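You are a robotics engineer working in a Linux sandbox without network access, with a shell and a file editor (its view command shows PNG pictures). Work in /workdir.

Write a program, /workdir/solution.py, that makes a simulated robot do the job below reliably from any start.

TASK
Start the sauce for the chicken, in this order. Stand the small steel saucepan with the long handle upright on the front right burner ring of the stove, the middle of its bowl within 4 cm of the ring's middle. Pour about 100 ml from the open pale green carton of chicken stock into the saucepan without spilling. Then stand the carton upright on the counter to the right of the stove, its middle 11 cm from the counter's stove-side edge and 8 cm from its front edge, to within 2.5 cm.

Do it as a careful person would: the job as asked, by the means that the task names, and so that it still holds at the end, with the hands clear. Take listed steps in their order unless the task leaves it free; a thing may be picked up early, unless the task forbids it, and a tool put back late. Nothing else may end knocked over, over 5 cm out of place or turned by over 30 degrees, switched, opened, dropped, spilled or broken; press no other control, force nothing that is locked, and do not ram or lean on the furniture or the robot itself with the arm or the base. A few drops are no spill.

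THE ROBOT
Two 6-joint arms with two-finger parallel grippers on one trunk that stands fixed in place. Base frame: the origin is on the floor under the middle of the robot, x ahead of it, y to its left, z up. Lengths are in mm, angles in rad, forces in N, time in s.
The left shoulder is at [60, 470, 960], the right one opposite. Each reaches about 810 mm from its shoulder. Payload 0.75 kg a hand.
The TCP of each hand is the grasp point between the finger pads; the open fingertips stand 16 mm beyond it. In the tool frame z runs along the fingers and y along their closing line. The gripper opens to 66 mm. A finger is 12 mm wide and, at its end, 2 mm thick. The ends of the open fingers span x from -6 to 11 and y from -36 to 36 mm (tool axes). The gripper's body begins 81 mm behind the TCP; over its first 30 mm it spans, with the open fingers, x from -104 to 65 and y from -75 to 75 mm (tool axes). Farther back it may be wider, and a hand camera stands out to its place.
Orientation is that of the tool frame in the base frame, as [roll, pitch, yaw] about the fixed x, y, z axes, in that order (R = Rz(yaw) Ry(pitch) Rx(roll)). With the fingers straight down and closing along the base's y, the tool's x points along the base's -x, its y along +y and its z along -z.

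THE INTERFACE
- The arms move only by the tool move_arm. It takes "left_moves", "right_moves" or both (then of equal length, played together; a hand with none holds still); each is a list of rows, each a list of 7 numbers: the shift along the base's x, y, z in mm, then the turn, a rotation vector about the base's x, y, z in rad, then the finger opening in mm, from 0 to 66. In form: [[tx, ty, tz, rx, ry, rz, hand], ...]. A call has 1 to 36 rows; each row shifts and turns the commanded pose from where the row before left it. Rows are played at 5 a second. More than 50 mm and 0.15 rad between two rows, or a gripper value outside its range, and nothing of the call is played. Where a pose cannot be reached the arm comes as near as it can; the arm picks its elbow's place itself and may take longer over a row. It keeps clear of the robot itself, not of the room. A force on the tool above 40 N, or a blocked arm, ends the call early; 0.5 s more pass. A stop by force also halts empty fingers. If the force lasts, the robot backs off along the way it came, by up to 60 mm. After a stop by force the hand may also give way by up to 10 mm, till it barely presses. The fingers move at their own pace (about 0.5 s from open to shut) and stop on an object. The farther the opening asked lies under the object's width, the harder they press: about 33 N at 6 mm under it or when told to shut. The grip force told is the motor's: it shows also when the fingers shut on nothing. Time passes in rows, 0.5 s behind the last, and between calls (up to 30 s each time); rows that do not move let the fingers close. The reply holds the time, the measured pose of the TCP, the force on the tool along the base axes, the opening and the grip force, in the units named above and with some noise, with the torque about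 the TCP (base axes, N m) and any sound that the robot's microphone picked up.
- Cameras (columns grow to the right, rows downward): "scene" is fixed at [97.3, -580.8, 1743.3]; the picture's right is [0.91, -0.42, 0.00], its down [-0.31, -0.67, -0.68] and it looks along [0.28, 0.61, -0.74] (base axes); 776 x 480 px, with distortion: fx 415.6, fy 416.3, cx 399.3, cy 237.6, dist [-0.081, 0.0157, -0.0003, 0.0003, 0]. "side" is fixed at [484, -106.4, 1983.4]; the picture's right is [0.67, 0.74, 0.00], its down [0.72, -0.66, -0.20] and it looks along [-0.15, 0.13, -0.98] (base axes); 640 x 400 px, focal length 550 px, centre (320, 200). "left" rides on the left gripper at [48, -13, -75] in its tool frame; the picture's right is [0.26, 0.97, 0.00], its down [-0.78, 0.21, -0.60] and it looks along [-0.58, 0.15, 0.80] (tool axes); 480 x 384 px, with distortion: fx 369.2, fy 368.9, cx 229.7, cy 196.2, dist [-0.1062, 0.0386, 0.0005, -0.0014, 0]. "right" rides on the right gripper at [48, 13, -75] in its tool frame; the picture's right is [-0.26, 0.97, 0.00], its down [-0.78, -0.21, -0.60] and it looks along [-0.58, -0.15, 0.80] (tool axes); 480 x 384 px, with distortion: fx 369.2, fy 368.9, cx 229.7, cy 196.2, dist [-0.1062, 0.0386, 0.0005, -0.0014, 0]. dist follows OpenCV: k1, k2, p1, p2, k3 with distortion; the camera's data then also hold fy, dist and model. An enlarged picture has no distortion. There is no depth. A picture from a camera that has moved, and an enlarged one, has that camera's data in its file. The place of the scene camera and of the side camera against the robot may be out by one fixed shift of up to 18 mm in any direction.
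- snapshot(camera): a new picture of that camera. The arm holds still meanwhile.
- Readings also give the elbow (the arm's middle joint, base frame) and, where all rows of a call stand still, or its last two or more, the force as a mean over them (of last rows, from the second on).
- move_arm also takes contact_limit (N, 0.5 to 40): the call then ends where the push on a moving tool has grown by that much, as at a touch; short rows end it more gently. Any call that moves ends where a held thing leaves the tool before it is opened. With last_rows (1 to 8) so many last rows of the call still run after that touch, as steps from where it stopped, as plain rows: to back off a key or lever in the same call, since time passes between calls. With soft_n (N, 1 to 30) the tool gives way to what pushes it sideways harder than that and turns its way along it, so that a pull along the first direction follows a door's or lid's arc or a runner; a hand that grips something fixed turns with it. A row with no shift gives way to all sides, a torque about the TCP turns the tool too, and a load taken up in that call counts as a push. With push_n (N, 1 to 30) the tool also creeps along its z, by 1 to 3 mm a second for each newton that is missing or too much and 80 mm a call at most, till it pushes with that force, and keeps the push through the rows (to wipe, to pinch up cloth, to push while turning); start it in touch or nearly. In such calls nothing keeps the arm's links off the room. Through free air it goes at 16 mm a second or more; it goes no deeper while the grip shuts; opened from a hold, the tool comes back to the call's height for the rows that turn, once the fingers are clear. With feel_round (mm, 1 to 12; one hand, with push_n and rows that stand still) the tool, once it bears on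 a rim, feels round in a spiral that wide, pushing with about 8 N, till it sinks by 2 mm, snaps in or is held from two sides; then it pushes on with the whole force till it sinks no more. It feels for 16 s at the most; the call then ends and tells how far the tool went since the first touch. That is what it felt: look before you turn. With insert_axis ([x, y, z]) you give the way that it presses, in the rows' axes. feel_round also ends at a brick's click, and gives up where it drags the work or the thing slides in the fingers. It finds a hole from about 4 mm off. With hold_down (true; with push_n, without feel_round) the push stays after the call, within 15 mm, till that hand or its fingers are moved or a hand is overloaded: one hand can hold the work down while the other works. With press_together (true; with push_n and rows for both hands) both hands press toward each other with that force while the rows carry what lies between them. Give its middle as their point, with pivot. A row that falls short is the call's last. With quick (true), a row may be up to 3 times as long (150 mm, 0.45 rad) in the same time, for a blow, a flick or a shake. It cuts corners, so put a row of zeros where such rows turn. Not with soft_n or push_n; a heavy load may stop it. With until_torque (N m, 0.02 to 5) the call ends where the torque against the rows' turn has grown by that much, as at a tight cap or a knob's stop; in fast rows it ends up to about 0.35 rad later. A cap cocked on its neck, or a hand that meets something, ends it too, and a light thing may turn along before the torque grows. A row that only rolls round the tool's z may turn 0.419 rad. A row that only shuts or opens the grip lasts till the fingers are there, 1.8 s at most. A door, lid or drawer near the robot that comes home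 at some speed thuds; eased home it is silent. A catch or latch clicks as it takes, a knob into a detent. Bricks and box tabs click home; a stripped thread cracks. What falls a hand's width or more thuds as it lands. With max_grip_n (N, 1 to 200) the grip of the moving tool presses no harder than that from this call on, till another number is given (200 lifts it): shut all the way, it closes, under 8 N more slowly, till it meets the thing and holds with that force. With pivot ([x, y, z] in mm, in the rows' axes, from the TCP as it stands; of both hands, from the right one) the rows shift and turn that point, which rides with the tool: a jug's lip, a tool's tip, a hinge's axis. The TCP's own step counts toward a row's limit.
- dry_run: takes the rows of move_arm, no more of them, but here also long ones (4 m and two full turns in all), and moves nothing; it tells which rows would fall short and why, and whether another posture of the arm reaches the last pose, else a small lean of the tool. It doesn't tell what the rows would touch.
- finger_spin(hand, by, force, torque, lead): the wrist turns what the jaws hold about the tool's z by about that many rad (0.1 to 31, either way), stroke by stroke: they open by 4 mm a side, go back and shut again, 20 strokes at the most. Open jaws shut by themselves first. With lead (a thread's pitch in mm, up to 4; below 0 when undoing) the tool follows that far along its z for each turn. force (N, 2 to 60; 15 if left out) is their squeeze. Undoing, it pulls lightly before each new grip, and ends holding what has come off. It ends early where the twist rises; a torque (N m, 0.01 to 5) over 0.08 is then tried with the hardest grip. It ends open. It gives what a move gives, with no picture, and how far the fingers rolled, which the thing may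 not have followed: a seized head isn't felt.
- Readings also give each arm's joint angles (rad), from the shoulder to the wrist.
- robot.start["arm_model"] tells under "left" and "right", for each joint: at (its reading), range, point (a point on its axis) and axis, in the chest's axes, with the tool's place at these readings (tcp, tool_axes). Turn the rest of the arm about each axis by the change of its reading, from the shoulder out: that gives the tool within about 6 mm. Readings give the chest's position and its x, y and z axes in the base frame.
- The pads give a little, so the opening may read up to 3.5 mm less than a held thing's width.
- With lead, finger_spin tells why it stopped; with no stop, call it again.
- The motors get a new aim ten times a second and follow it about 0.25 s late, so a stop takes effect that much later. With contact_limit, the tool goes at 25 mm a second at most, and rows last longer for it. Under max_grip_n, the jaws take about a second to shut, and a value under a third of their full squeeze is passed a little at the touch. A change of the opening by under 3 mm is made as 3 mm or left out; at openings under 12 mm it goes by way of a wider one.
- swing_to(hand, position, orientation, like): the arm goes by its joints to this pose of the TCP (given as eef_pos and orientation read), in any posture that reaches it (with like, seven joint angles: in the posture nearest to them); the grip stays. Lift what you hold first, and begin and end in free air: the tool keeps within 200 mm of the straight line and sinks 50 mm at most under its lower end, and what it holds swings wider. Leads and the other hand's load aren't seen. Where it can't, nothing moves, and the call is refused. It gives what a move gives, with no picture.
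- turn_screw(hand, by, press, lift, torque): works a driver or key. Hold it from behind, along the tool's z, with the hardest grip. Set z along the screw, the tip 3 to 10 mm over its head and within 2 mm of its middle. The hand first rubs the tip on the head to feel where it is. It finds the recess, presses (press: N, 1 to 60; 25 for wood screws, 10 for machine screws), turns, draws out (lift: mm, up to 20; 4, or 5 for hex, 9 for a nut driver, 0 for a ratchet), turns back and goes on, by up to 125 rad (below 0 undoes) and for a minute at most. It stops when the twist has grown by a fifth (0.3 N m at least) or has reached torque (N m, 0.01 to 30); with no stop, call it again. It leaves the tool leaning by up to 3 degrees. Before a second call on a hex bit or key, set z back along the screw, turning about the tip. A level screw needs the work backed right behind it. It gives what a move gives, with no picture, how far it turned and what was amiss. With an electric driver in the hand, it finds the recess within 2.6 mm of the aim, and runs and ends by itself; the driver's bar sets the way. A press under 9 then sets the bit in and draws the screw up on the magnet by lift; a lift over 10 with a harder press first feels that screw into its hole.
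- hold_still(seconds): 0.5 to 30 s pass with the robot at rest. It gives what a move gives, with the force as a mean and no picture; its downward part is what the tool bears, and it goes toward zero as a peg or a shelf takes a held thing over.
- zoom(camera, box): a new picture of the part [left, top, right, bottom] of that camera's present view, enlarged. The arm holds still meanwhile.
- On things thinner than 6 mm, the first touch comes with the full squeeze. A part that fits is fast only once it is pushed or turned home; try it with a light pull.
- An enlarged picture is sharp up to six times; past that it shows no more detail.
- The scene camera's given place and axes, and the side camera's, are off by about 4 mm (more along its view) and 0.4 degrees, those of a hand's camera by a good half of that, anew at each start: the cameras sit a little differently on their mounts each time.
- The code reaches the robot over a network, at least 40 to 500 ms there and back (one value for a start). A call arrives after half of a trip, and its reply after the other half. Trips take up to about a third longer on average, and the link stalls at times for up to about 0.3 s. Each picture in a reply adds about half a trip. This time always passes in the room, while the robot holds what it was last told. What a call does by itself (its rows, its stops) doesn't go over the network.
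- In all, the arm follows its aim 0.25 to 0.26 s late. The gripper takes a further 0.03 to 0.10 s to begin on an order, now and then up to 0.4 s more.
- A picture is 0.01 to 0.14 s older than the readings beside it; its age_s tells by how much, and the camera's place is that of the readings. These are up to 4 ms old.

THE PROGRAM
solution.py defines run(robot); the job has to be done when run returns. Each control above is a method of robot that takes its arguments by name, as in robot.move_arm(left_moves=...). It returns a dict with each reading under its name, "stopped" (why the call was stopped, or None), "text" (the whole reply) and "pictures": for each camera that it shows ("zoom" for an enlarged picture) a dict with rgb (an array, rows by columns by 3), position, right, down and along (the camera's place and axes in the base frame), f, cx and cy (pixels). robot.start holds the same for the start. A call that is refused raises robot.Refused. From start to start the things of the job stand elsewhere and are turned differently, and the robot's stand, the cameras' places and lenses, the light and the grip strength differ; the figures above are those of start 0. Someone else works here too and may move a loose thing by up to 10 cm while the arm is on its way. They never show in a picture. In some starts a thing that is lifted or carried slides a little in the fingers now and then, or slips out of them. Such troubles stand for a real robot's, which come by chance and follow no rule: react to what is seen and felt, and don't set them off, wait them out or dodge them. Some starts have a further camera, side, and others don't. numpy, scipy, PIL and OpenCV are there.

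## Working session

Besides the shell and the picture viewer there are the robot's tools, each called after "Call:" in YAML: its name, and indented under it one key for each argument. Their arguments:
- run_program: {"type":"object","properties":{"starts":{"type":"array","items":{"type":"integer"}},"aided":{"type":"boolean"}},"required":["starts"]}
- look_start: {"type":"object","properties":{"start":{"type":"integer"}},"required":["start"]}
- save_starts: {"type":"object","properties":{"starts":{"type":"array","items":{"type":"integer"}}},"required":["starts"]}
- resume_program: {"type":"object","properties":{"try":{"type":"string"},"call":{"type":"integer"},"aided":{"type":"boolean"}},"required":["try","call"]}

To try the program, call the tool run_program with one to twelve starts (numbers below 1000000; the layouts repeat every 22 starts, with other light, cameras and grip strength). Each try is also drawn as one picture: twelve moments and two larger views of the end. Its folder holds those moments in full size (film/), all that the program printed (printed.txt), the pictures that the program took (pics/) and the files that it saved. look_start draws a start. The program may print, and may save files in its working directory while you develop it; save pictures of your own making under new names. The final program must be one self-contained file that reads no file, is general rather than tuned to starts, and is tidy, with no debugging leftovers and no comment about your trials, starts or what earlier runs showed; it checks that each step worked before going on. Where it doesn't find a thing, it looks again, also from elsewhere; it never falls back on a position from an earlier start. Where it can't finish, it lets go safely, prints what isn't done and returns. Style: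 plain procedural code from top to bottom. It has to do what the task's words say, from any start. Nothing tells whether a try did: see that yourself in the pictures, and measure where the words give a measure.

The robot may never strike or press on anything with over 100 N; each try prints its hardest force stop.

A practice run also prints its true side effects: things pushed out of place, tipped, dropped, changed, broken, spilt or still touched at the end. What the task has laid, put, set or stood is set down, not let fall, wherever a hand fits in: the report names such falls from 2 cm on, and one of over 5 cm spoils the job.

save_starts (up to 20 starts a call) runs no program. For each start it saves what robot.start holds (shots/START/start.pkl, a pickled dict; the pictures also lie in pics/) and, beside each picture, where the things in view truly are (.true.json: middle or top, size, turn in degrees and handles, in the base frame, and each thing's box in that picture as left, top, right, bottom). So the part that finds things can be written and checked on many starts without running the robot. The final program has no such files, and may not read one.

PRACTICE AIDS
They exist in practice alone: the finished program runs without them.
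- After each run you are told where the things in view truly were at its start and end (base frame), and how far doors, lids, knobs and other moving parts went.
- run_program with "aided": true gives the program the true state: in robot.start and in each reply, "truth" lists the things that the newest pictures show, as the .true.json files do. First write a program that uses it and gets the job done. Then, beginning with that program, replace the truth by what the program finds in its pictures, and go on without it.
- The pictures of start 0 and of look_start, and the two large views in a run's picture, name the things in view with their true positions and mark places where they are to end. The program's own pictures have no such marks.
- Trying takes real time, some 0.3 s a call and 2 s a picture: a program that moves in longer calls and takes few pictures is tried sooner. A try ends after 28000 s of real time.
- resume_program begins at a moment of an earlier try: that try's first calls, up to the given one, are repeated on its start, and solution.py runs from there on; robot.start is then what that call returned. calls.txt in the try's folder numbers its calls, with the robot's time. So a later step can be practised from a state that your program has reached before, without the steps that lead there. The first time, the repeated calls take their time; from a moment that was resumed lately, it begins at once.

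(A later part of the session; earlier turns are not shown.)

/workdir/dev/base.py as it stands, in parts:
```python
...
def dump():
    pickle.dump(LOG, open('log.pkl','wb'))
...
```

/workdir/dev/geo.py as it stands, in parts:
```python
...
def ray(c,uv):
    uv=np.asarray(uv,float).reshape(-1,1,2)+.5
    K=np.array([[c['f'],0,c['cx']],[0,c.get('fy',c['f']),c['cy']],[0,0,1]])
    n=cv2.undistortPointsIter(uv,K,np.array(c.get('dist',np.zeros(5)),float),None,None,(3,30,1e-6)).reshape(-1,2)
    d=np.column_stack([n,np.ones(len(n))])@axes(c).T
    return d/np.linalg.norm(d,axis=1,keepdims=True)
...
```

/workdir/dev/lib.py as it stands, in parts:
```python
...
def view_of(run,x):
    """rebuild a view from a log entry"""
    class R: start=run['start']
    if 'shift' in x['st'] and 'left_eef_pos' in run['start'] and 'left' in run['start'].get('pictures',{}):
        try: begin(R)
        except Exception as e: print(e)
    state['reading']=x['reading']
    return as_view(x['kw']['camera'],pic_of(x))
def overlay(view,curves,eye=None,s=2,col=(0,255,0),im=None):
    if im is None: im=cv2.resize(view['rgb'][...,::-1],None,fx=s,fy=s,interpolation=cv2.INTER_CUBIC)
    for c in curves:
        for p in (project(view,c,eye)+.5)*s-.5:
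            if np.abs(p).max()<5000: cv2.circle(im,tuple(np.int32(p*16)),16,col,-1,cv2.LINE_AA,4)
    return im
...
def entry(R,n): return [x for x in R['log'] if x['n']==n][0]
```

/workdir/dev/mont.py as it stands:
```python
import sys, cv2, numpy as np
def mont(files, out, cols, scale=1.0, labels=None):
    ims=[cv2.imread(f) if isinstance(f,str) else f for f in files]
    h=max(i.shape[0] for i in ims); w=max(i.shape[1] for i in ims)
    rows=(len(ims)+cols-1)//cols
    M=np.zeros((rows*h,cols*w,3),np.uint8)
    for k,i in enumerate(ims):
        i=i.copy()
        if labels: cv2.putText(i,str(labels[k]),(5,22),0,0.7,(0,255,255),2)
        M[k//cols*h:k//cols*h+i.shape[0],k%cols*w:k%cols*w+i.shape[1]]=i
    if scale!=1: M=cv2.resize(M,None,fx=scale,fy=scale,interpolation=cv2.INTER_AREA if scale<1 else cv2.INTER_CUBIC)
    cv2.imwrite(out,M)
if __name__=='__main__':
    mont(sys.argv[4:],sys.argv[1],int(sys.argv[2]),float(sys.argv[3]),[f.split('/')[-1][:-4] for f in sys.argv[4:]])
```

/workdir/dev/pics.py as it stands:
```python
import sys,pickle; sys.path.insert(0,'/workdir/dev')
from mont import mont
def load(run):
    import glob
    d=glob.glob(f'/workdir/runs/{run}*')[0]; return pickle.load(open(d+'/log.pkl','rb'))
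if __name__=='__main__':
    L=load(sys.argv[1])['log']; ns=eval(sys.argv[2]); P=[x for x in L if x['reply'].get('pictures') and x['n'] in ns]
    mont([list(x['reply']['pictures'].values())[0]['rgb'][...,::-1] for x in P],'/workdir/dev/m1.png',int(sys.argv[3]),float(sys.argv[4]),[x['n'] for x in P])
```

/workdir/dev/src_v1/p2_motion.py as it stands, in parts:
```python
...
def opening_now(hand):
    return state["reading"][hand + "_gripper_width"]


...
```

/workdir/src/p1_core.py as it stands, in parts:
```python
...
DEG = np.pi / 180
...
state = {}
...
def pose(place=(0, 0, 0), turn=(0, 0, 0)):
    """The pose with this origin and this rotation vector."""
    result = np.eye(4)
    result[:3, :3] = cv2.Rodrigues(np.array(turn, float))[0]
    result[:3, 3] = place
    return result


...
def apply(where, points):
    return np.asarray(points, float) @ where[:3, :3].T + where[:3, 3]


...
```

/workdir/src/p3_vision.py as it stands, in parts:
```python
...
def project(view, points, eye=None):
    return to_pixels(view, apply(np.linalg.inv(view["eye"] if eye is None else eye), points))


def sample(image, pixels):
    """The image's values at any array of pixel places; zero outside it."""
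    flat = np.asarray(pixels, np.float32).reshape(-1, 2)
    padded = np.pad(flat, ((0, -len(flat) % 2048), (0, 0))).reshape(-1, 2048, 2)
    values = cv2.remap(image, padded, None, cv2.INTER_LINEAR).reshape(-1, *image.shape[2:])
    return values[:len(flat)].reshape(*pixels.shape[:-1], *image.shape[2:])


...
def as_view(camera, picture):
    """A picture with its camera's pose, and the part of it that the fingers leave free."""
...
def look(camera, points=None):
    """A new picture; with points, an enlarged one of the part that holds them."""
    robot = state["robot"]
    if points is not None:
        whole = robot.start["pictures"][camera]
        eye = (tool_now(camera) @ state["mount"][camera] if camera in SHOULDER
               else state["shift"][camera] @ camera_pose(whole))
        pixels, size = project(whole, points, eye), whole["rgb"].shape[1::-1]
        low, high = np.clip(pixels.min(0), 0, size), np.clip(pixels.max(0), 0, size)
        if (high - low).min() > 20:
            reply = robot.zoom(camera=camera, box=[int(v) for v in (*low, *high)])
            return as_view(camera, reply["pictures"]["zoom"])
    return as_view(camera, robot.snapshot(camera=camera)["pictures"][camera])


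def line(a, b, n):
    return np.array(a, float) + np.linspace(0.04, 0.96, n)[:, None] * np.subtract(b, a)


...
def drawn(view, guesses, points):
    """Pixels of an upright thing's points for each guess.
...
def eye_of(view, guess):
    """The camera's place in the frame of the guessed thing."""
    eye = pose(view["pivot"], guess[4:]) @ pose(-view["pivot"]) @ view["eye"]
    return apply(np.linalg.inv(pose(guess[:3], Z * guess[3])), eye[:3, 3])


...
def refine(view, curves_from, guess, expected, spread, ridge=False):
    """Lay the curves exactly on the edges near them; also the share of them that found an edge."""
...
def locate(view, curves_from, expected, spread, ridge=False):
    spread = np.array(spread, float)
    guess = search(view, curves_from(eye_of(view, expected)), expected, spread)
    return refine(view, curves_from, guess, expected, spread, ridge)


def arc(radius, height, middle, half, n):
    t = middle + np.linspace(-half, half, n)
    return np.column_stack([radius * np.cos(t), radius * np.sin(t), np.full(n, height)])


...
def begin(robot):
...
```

View /workdir/dev/m1.png

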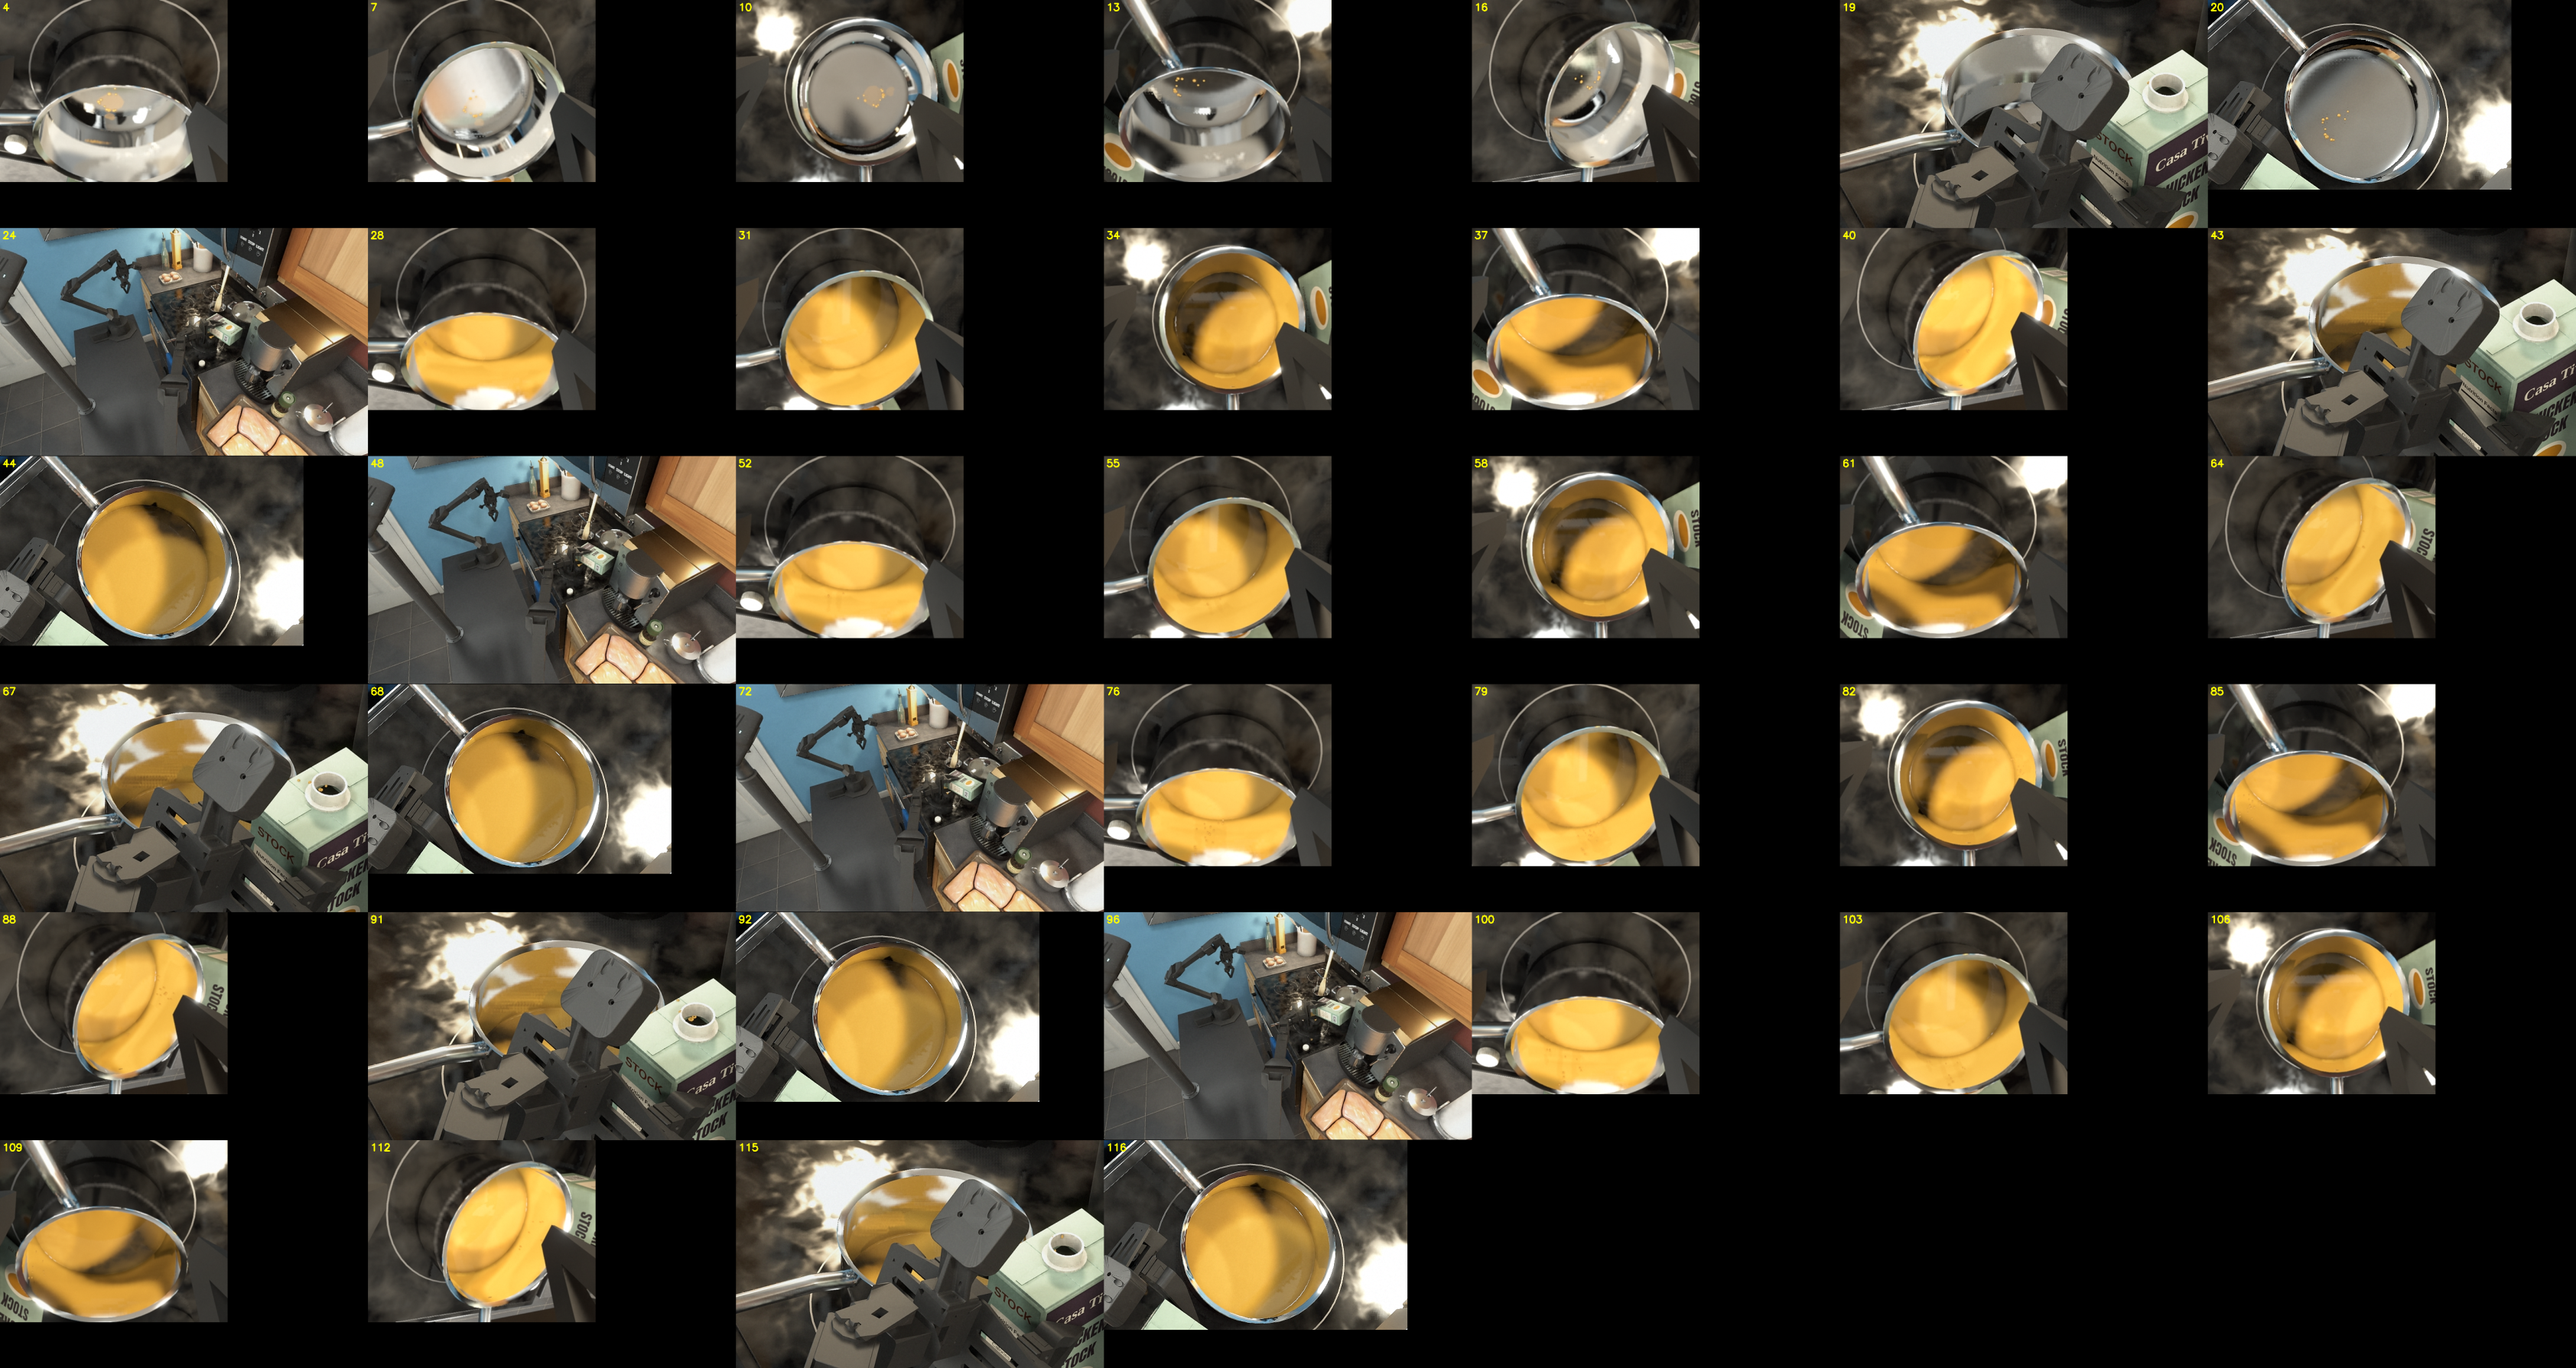

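```bash
cd /workdir
cat > dev/t8.py <<'EOF'
exec(open('/workdir/dev/lib.py').read())
R8=load('008'); R=load('010')
out=[]
for x in R['log']:
    if x['call']!='zoom' or x['kw']['camera']=='scene': continue
    v=view_of(R8,x); hand=x['kw']['camera']=='left'
    g,sh=locate(v,rim_curves,np.r_[505,99,912,0,0,0,0],[8,8,6,1e-3,.04,.04,.01] if hand else [12,12,15,1e-3,.004,.004,.004])
    v['eye']=pose(-g[:3])@pose(v['pivot'],g[4:])@pose(-v['pivot'])@v['eye']
    print(x['n'],x['tag'],g[:3],g[4:]/DEG,round(sh,2),v['eye'][:3,3]); out.append((x['n'],x['tag'],v))
pickle.dump(out,open('dev/v10.pkl','wb'))
# rectify the drop views at several heights
ims=[]
for n,t,v in out[:6]:
    yy,xx=np.mgrid[-75:25:.2,-60:60:.2]
    ims.append(sample(v['rgb'],project(v,np.dstack([xx,yy,0*xx+6])))[...,::-1])
mont(ims,'dev/m1.png',3,1,[o[0] for o in out])
EOF
python3 dev/t8.py
```

```text
4 drops -70 42 [505.83 101.51 919.04] [ 1.83  1.63 -0.02] 0.9 [-71.59 198.59 237.25]
7 drops -60 60 [501.75  97.02 918.23] [2.36 1.7  0.03] 0.94 [-67.   125.72 301.06]
10 drops -60 84 [503.08  92.39 922.3 ] [2.04 0.86 0.01] 0.94 [ -8.34  28.92 326.75]
13 drops -15 45 [495.73  94.68 917.96] [2.64 1.58 0.08] 0.93 [-185.47   52.61  249.71]
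16 drops -110 50 [509.51  99.43 921.06] [ 1.6   1.36 -0.05] 0.93 [ 70.35 172.34 249.61]
20 drops -110 50 [513.1   90.25 922.42] [0.06 0.08 0.01] 0.89 [ -29.1  -196.65 1060.98]
28 t92 -70 42 [505.96 100.89 918.27] [ 1.81  1.55 -0.02] 0.92 [-71.6  198.54 237.35]
31 t92 -60 60 [501.6   96.41 918.44] [2.16 1.84 0.04] 0.97 [-63.25 122.98 293.39]
34 t92 -60 84 [502.9   92.43 922.23] [2.02 0.95 0.01] 0.94 [ -7.02  27.62 322.88]
37 t92 -15 45 [495.76  94.83 917.5 ] [2.77 1.77 0.08] 0.96 [-186.08   52.52  252.97]
40 t92 -110 50 [509.35  99.6  921.05] [ 1.64  1.51 -0.05] 0.96 [ 71.49 173.03 249.47]
44 t92 -110 50 [513.3   90.43 922.57] [0.08 0.07 0.01] 0.98 [ -29.3  -196.83 1060.83]
52 t94 -70 42 [506.01 100.94 918.39] [ 1.85  1.53 -0.02] 0.93 [-70.88 199.26 237.68]
55 t94 -60 60 [501.81  96.45 918.67] [2.22 1.73 0.04] 0.96 [-65.62 124.27 297.71]
58 t94 -60 84 [503.04  91.65 921.72] [1.85 0.79 0.01] 0.97 [ -5.21  25.58 315.18]
61 t94 -15 45 [495.67  94.79 917.54] [2.72 1.66 0.08] 0.94 [-186.7    51.49  253.91]
64 t94 -110 50 [509.44  99.24 921.02] [ 1.53  1.44 -0.05] 0.93 [ 71.82 174.21 251.34]
68 t94 -110 50 [513.34  90.44 922.59] [0.08 0.07 0.01] 0.97 [ -29.34 -196.84 1060.81]
76 t97 -70 42 [506.13 100.95 918.57] [ 1.82  1.55 -0.02] 0.94 [-71.58 198.96 238.97]
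79 t97 -60 60 [501.76  96.25 918.27] [2.22 1.81 0.04] 0.93 [-62.26 121.76 292.18]
82 t97 -60 84 [502.69  91.3  922.02] [1.69 0.96 0.01] 0.98 [ -6.2   28.47 319.07]
85 t97 -15 45 [495.85  94.88 917.71] [2.76 1.59 0.08] 0.95 [-186.17   52.18  253.07]
88 t97 -110 50 [509.11  99.39 921.09] [ 1.57  1.49 -0.04] 0.93 [ 71.7  172.82 251.3 ]
92 t97 -110 50 [513.38  90.38 922.7 ] [0.07 0.07 0.01] 0.97 [ -29.38 -196.78 1060.7 ]
100 t104 -70 42 [506.02 101.06 918.77] [ 1.79  1.57 -0.02] 0.93 [-71.85 198.99 238.55]
103 t104 -60 60 [501.74  96.31 918.49] [2.18 1.79 0.04] 0.96 [-63.37 122.65 293.04]
106 t104 -60 84 [502.23  92.17 922.03] [1.86 1.03 0.02] 0.95 [ -7.43  28.83 322.18]
109 t104 -15 45 [495.87  94.78 917.88] [2.72 1.61 0.08] 0.98 [-185.07   51.52  252.61]
112 t104 -110 50 [509.23  99.16 921.1 ] [ 1.5   1.47 -0.05] 0.94 [ 70.17 173.63 252.74]
116 t104 -110 50 [513.41  90.25 922.92] [0.07 0.07 0.01] 0.97 [ -29.41 -196.65 1060.48]
```

View /workdir/dev/m1.png

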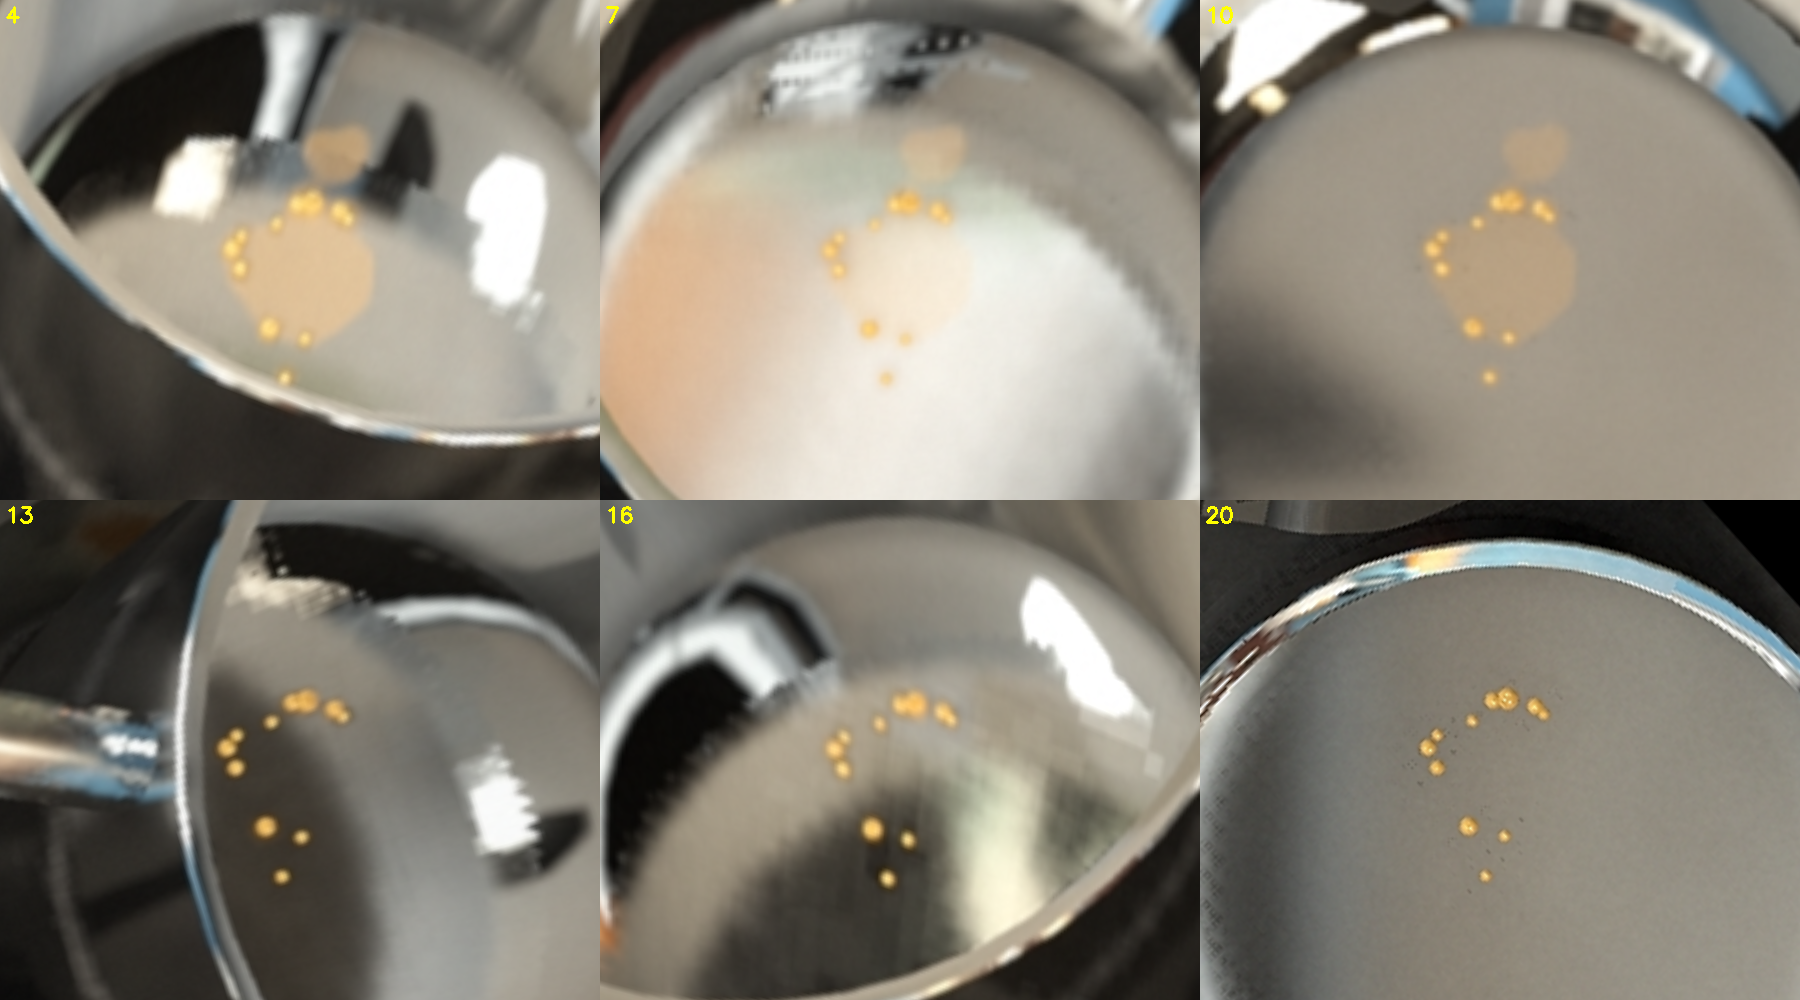

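```bash
cd /workdir && cat > dev/t7.py <<'EOF'
exec(open('/workdir/dev/lib.py').read())
import matplotlib; matplotlib.use('Agg'); import matplotlib.pyplot as plt
R8=load('008'); R9=load('009')
fig,ax=plt.subplots(2,3,figsize=(19,11)); ax=ax.ravel()
zs=np.arange(2,28,.1); r=70.5
for x in R9['log']:
    if x['call'] not in('snapshot','zoom') or x['n']<38: continue
    if (x['n']-4)%8<4: continue
    v=view_of(R8,x)
    exp=np.r_[503.3,96.5,918.5,0,1.55*DEG,1.6*DEG,0]
    if x['call']=='snapshot': g,sh=refine(v,rim_curves,exp,exp,np.array([3,3,3,1e-3,.01,.01,.001]))
    e=eye_of(v,g); az=np.arctan2(-e[1],-e[0])
    px=np.array([drawn(v,g,arc(r,z,az,.9,200))[0] for z in zs])
    U=np.median(sample(v['rgb'].astype(np.float32),px),1)
    ax[0 if x['call']=='snapshot' else 1].plot(zs,U[:,1]/U[10,1]+(x['n']-36)//8*.12,label=f"{x['n']} {x['tag']}")
ax[0].legend(); ax[1].legend()
out=pickle.load(open('dev/v10.pkl','rb'))
for i,(n,t,v) in enumerate(out[6:]):
    e=v['eye'][:3,3]; az=np.arctan2(-e[1],-e[0])
    px=np.array([project(v,arc(r,z,az,.7,200)) for z in zs]); U=sample(v['rgb'].astype(np.float32),px)[...,1]; U=np.median(U/U.mean(0),1)
    if i%6 in (0,1,3,4): ax[2+i//6].plot(zs,U,label=t)
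for a in ax: a.grid(); a.legend(fontsize=8); a.set_xticks(range(2,28,2))
plt.tight_layout(); plt.savefig('dev/m1.png',dpi=90)
EOF
python3 dev/t7.py
```

```text
Traceback (most recent call last):
  File "/workdir/dev/t7.py", line 2, in <module>
    import matplotlib; matplotlib.use('Agg'); import matplotlib.pyplot as plt
    ^^^^^^^^^^^^^^^^^
ModuleNotFoundError: No module named 'matplotlib'
```

View /workdir/dev/m1.png

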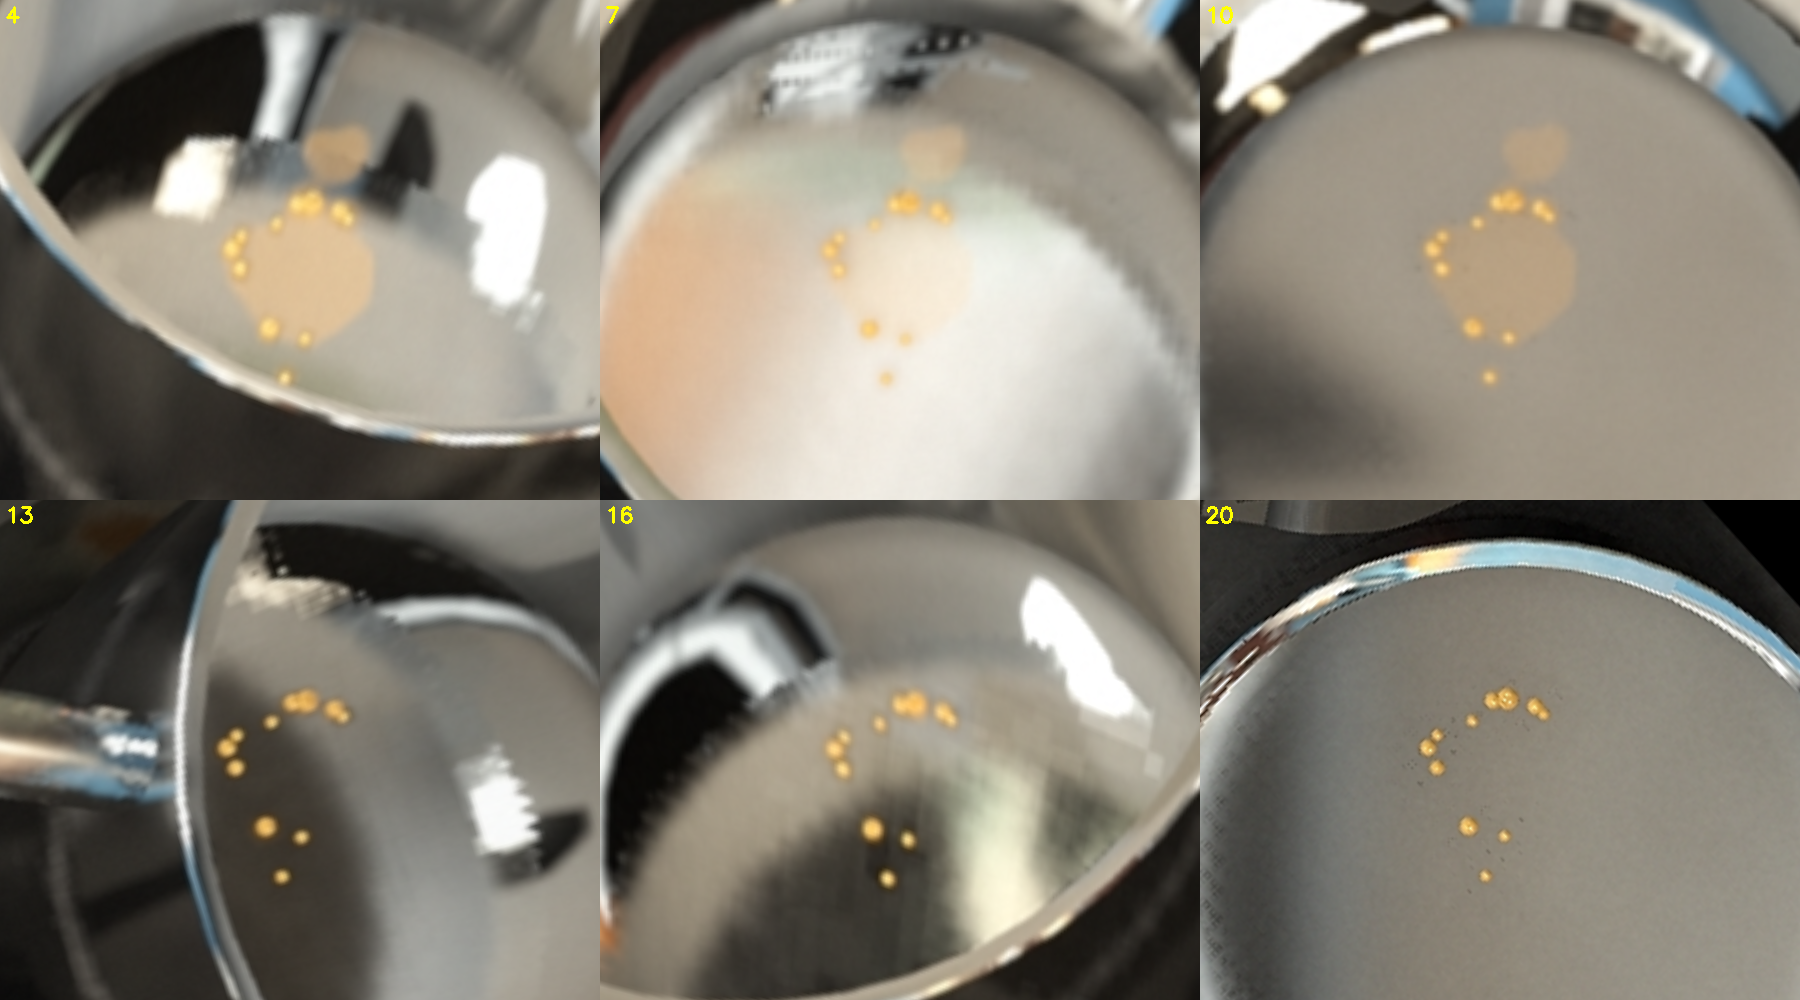

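```bash
cd /workdir && cat >> dev/lib.py <<'EOF'
def plot(series,w=600,h=480,xstep=2,title=''):
    im=np.full((h,w,3),255,np.uint8); X_=np.concatenate([s[0] for s in series]); Y_=np.concatenate([s[1] for s in series])
    x0,x1,y0,y1=X_.min(),X_.max(),np.nanmin(Y_),np.nanmax(Y_); fx=lambda x:40+(x-x0)/(x1-x0)*(w-50); fy=lambda y:h-25-(y-y0)/(y1-y0+1e-9)*(h-40)
    for x in np.arange(np.ceil(x0/xstep)*xstep,x1,xstep): cv2.line(im,(int(fx(x)),0),(int(fx(x)),h-20),(220,220,220)); cv2.putText(im,f'{x:g}',(int(fx(x))-8,h-5),0,.4,(0,0,0))
    for y in np.linspace(y0,y1,6): cv2.putText(im,f'{y:.3g}',(0,int(fy(y))+4),0,.4,(0,0,0))
    cols=[(200,0,0),(0,140,0),(0,0,220),(0,140,200),(160,0,160),(130,130,0),(0,0,0),(120,120,120)]
    for i,s in enumerate(series):
        cv2.polylines(im,[np.int32(np.c_[fx(np.asarray(s[0])),fy(np.nan_to_num(s[1]))]*16)],False,cols[i%8],1,cv2.LINE_AA,4); cv2.putText(im,str(s[2]),(w-130,14+13*i),0,.4,cols[i%8])
    cv2.putText(im,title,(45,14),0,.5,(0,0,0)); return im
EOF
python3 - <<'EOF'
s=open('/workdir/dev/t7.py').read()
s=s.replace("import matplotlib; matplotlib.use('Agg'); import matplotlib.pyplot as plt\n","").replace("fig,ax=plt.subplots(2,3,figsize=(19,11)); ax=ax.ravel()","ax=[[] for i in range(6)]")
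s=s.replace(""".plot(zs,U[:,1]/U[10,1]+(x['n']-36)//8*.12,label=f"{x['n']} {x['tag']}")""",""".append((zs,U[:,1]/U[10,1]+(x['n']-36)//8*.12,f"{x['n']} {x['tag']}"))""").replace("ax[0].legend(); ax[1].legend()\n","").replace(".plot(zs,U,label=t)",".append((zs,U,t))")
s=s[:s.index('for a in ax')]+"mont([plot(a) for a in ax],'dev/m1.png',3,1)\n"
open('/workdir/dev/t7.py','w').write(s)
EOF
python3 dev/t7.py
```

```text
(no output)
```

View /workdir/dev/m1.png

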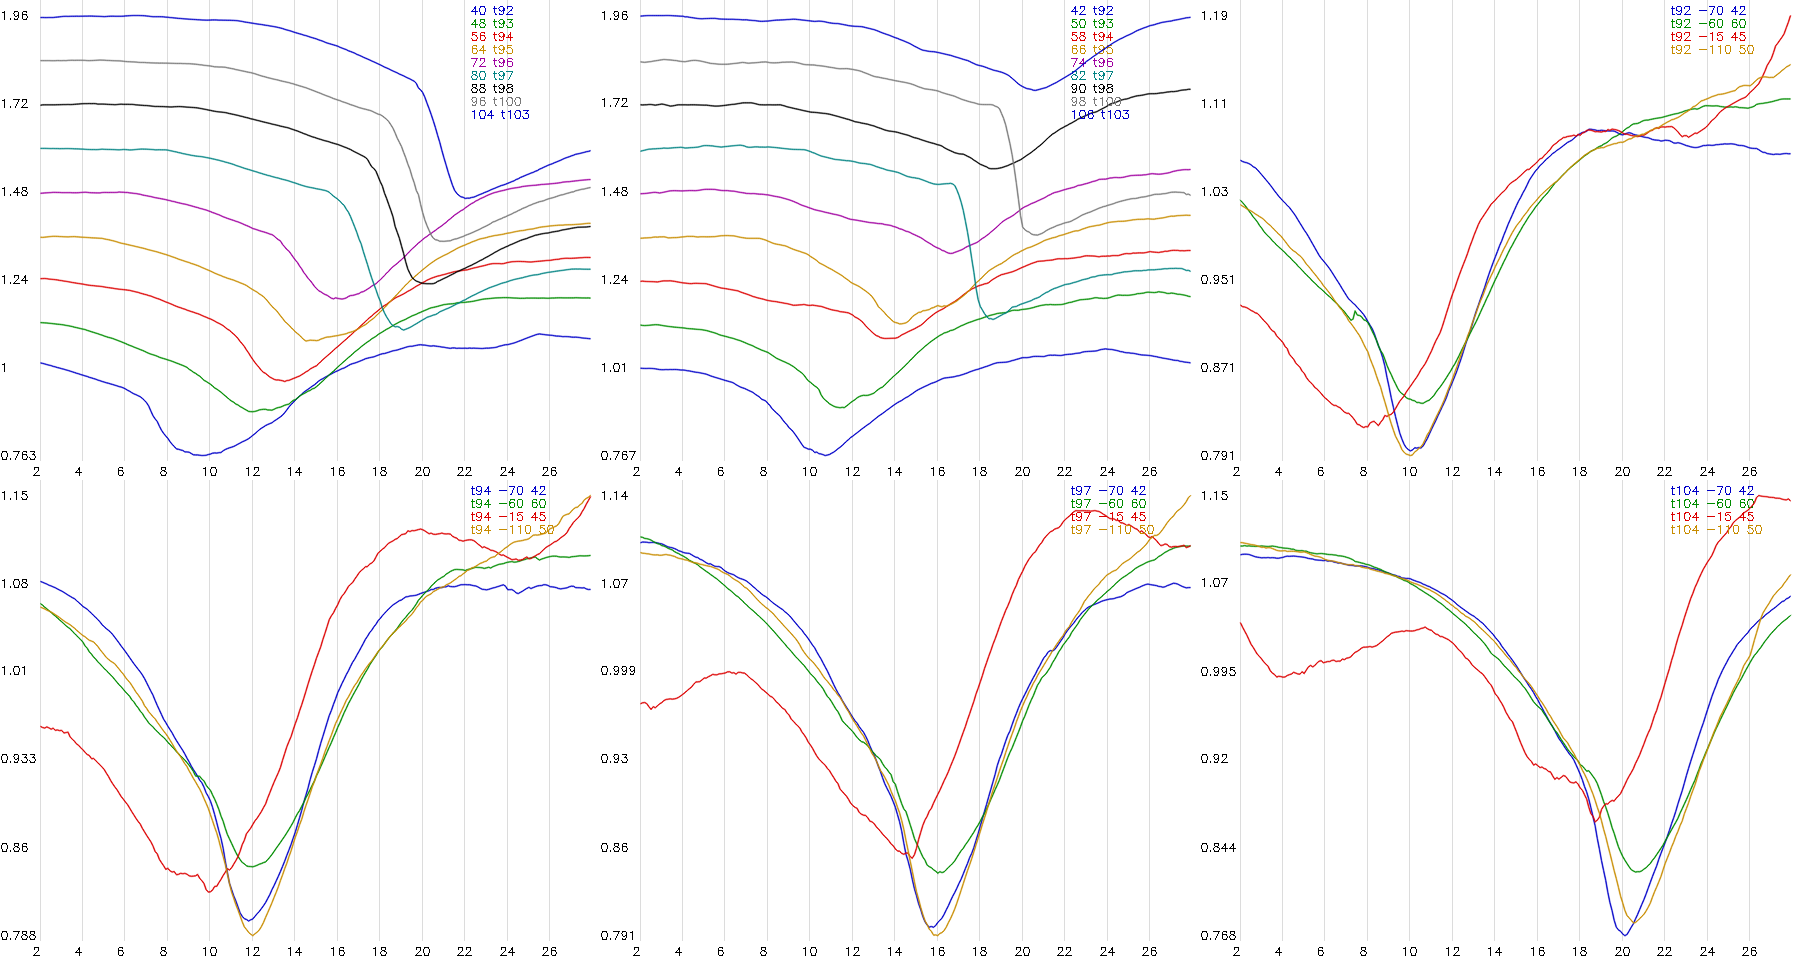

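```bash
cd /workdir
python3 - <<'EOF'
exec(open('/workdir/dev/lib.py').read())
R=load('006')
P=[x for x in R['log'] if x['reply'].get('pictures') and (x['tag'] or '').startswith('fingers')]
print([(x['n'],x['tag'],x['reading'][x['kw']['camera']+'_gripper_width']) for x in P])
ims=[]
for x in P[4:7]+P[:1]:
    v=view_of(R,x); im=(255*(v['rgb'][...,::-1]/255)**.6).astype(np.uint8); im=cv2.resize(im,None,fx=2,fy=2,interpolation=cv2.INTER_CUBIC); w=opening_now(v['camera'])/2
    pts=[apply(v['tool'],[(a,s*w,z) for a in (-4,8) for z in (16,0,-20)]) for s in (-1,1)]
    ims.append(overlay(v,pts,im=im))
mont(ims,'dev/m1.png',2,1)
EOF
```

```text
[(4, 'fingers left', 66.0), (6, 'fingers left', 43.9), (8, 'fingers left', 22.0), (10, 'fingers left', 65.9), (16, 'fingers right', 66.0), (18, 'fingers right', 43.9), (20, 'fingers right', 22.0), (22, 'fingers right', 65.7)]
```

View /workdir/dev/m1.png

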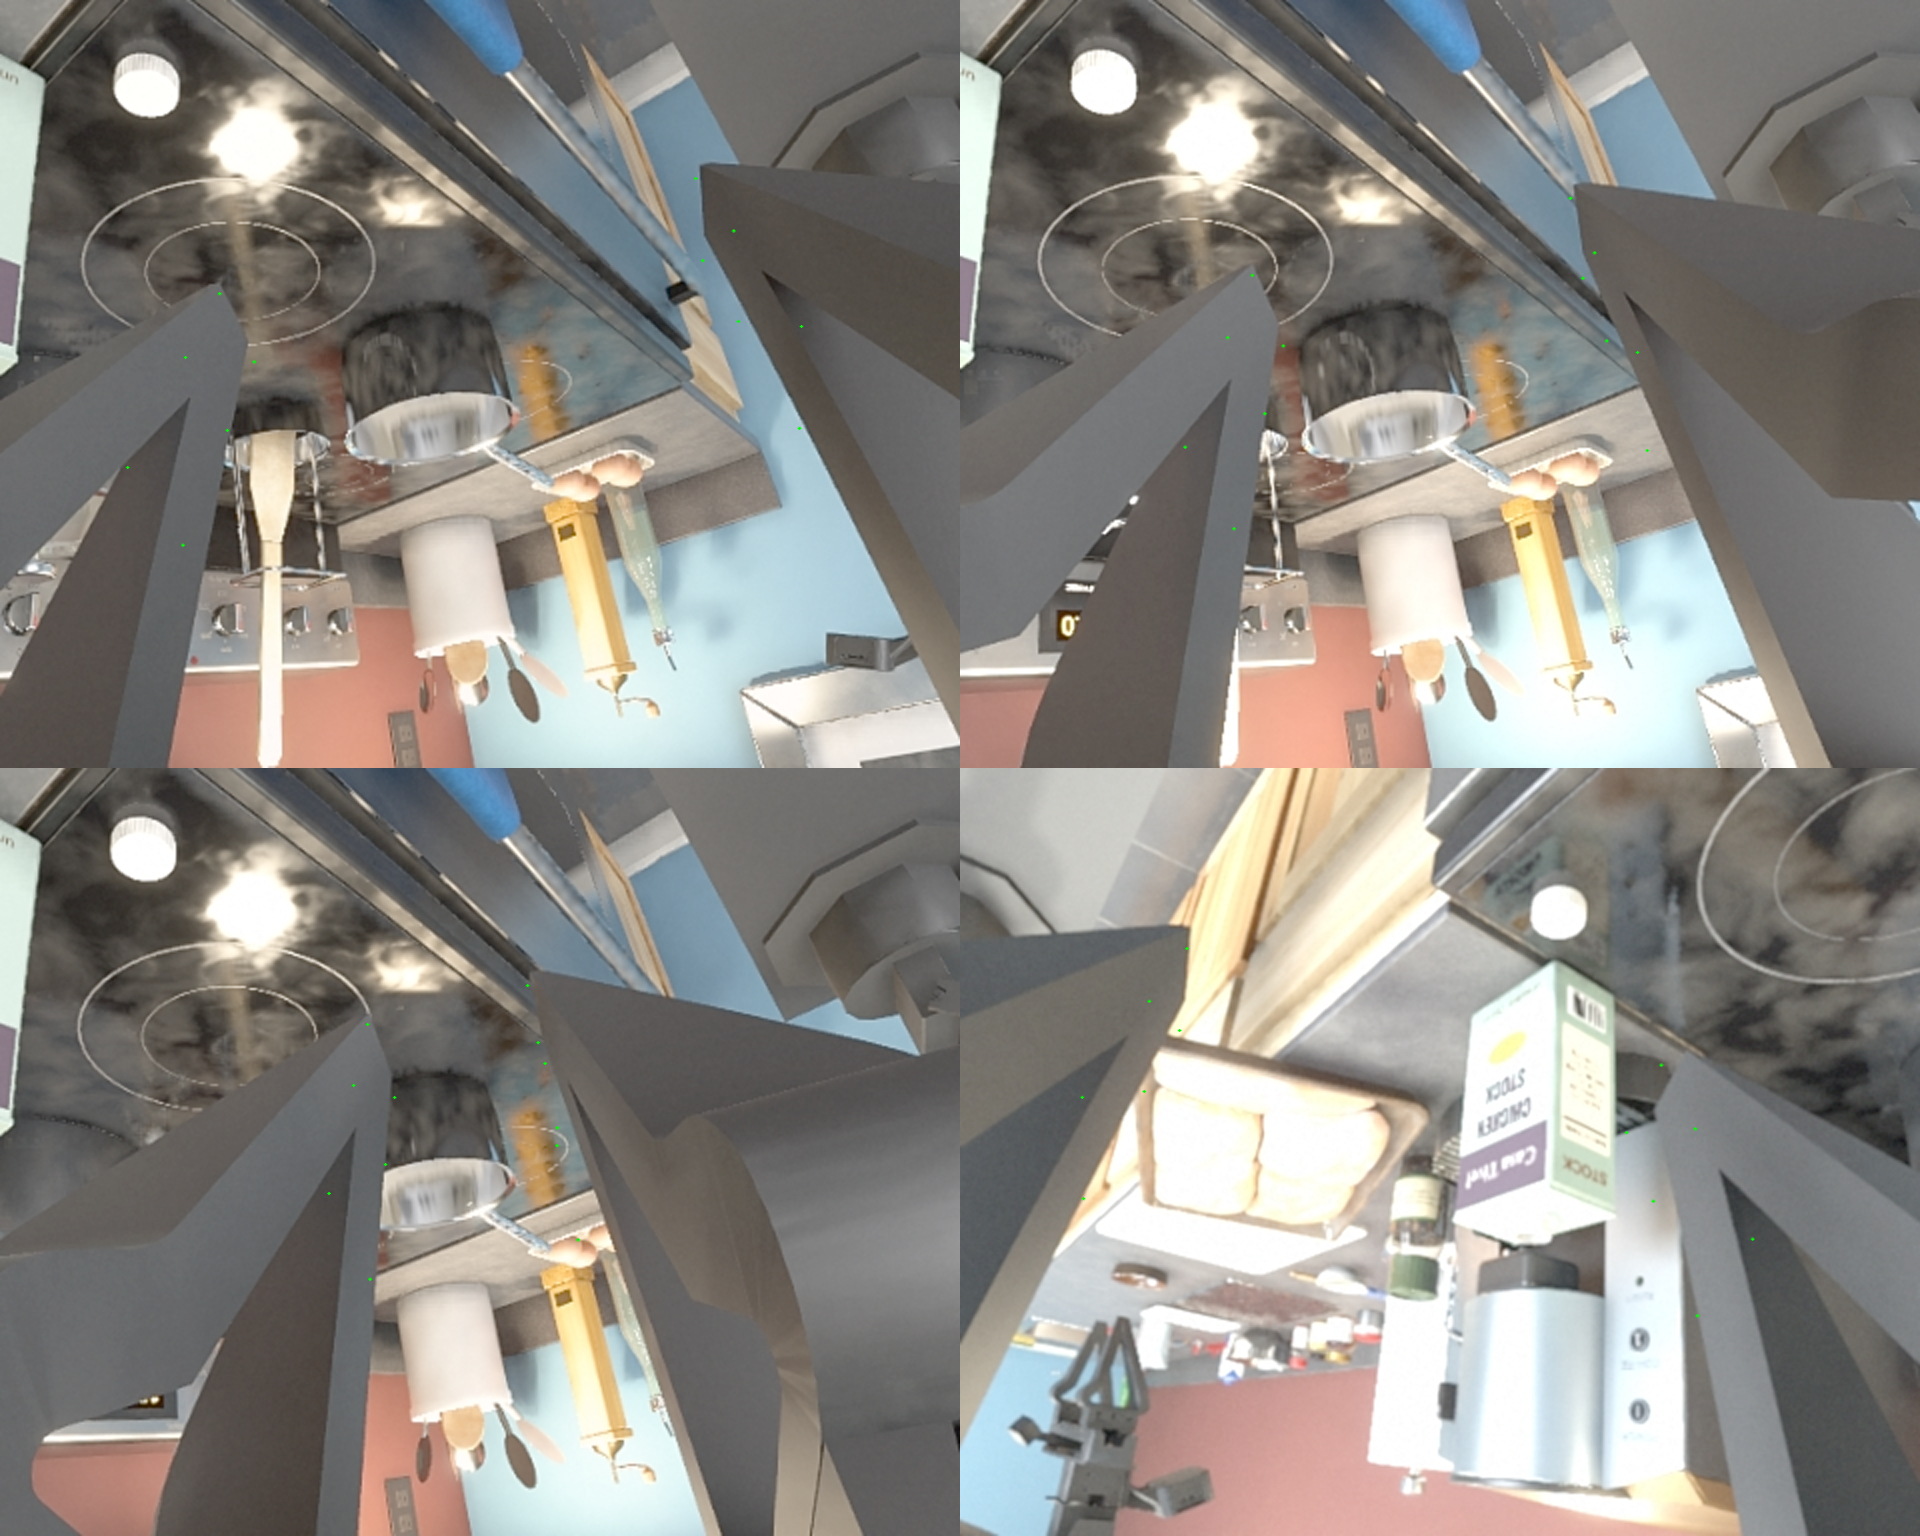

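```bash
cd /workdir && cat > dev/t9.py <<'EOF'
exec(open('/workdir/dev/lib.py').read())
def fview(start):
    class R: pass
    R.start=start; begin(R); v=as_view('right',start['pictures']['right']); m=state['given mount']['right']
    return dict(v,eye=m,pivot=m[:3,3],free=np.ones_like(v['free'])),opening_now('right')/2
def fc(p,w):
    a,b,zt,c,d,e,f,g=p
    return [line((a,-w,zt),(c,-w,-18),30),line((a,-w,zt),(b,-w,zt),10),line((b,-w,zt),(d,-w,-35),40),
            line((a,w,zt),(b,w,zt),10),line((b,w,zt),(d,w,-35),40),line((a,w+e,zt),(f,w+g,-5),25)]
R=load('006'); x=entry(R,16); v=view_of(R,x); m=state['given mount']['right']
from geo import ray
c=dict(v,position=m[:3,3],right=m[:3,0],down=m[:3,1],along=m[:3,2])
def on(uv,y): d=ray(c,np.array(uv)/2-.5)[0]; return m[:3,3]+d*(y-m[1,3])/d[1]
print([on(u,-33) for u in ((220,283),(247,341),(0,430),(170,768))],[on(u,33) for u in ((701,164),(704,231),(960,703))])
def onz(uv,z): d=ray(c,np.array(uv)/2-.5)[0]; return m[:3,3]+d*(z-m[2,3])/d[2]
print(onz((701,164),16),onz((960,181),-5),onz((960,181),-20))
EOF
python3 dev/t9.py
```

```text
[array([  8.88, -33.  ,  17.6 ]), array([ -0.79, -33.  ,  16.96]), array([ 21.62, -33.  , -29.99]), array([-13.54, -33.  , -40.68])] [array([11.23, 33.  , 12.54]), array([ 1.5 , 33.  , 13.91]), array([ -2.63,  33.  , -49.96])]
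[ 9.78 33.82 16.  ] [10.75 54.78 -5.  ] [ 18.75  45.62 -20.  ]
```

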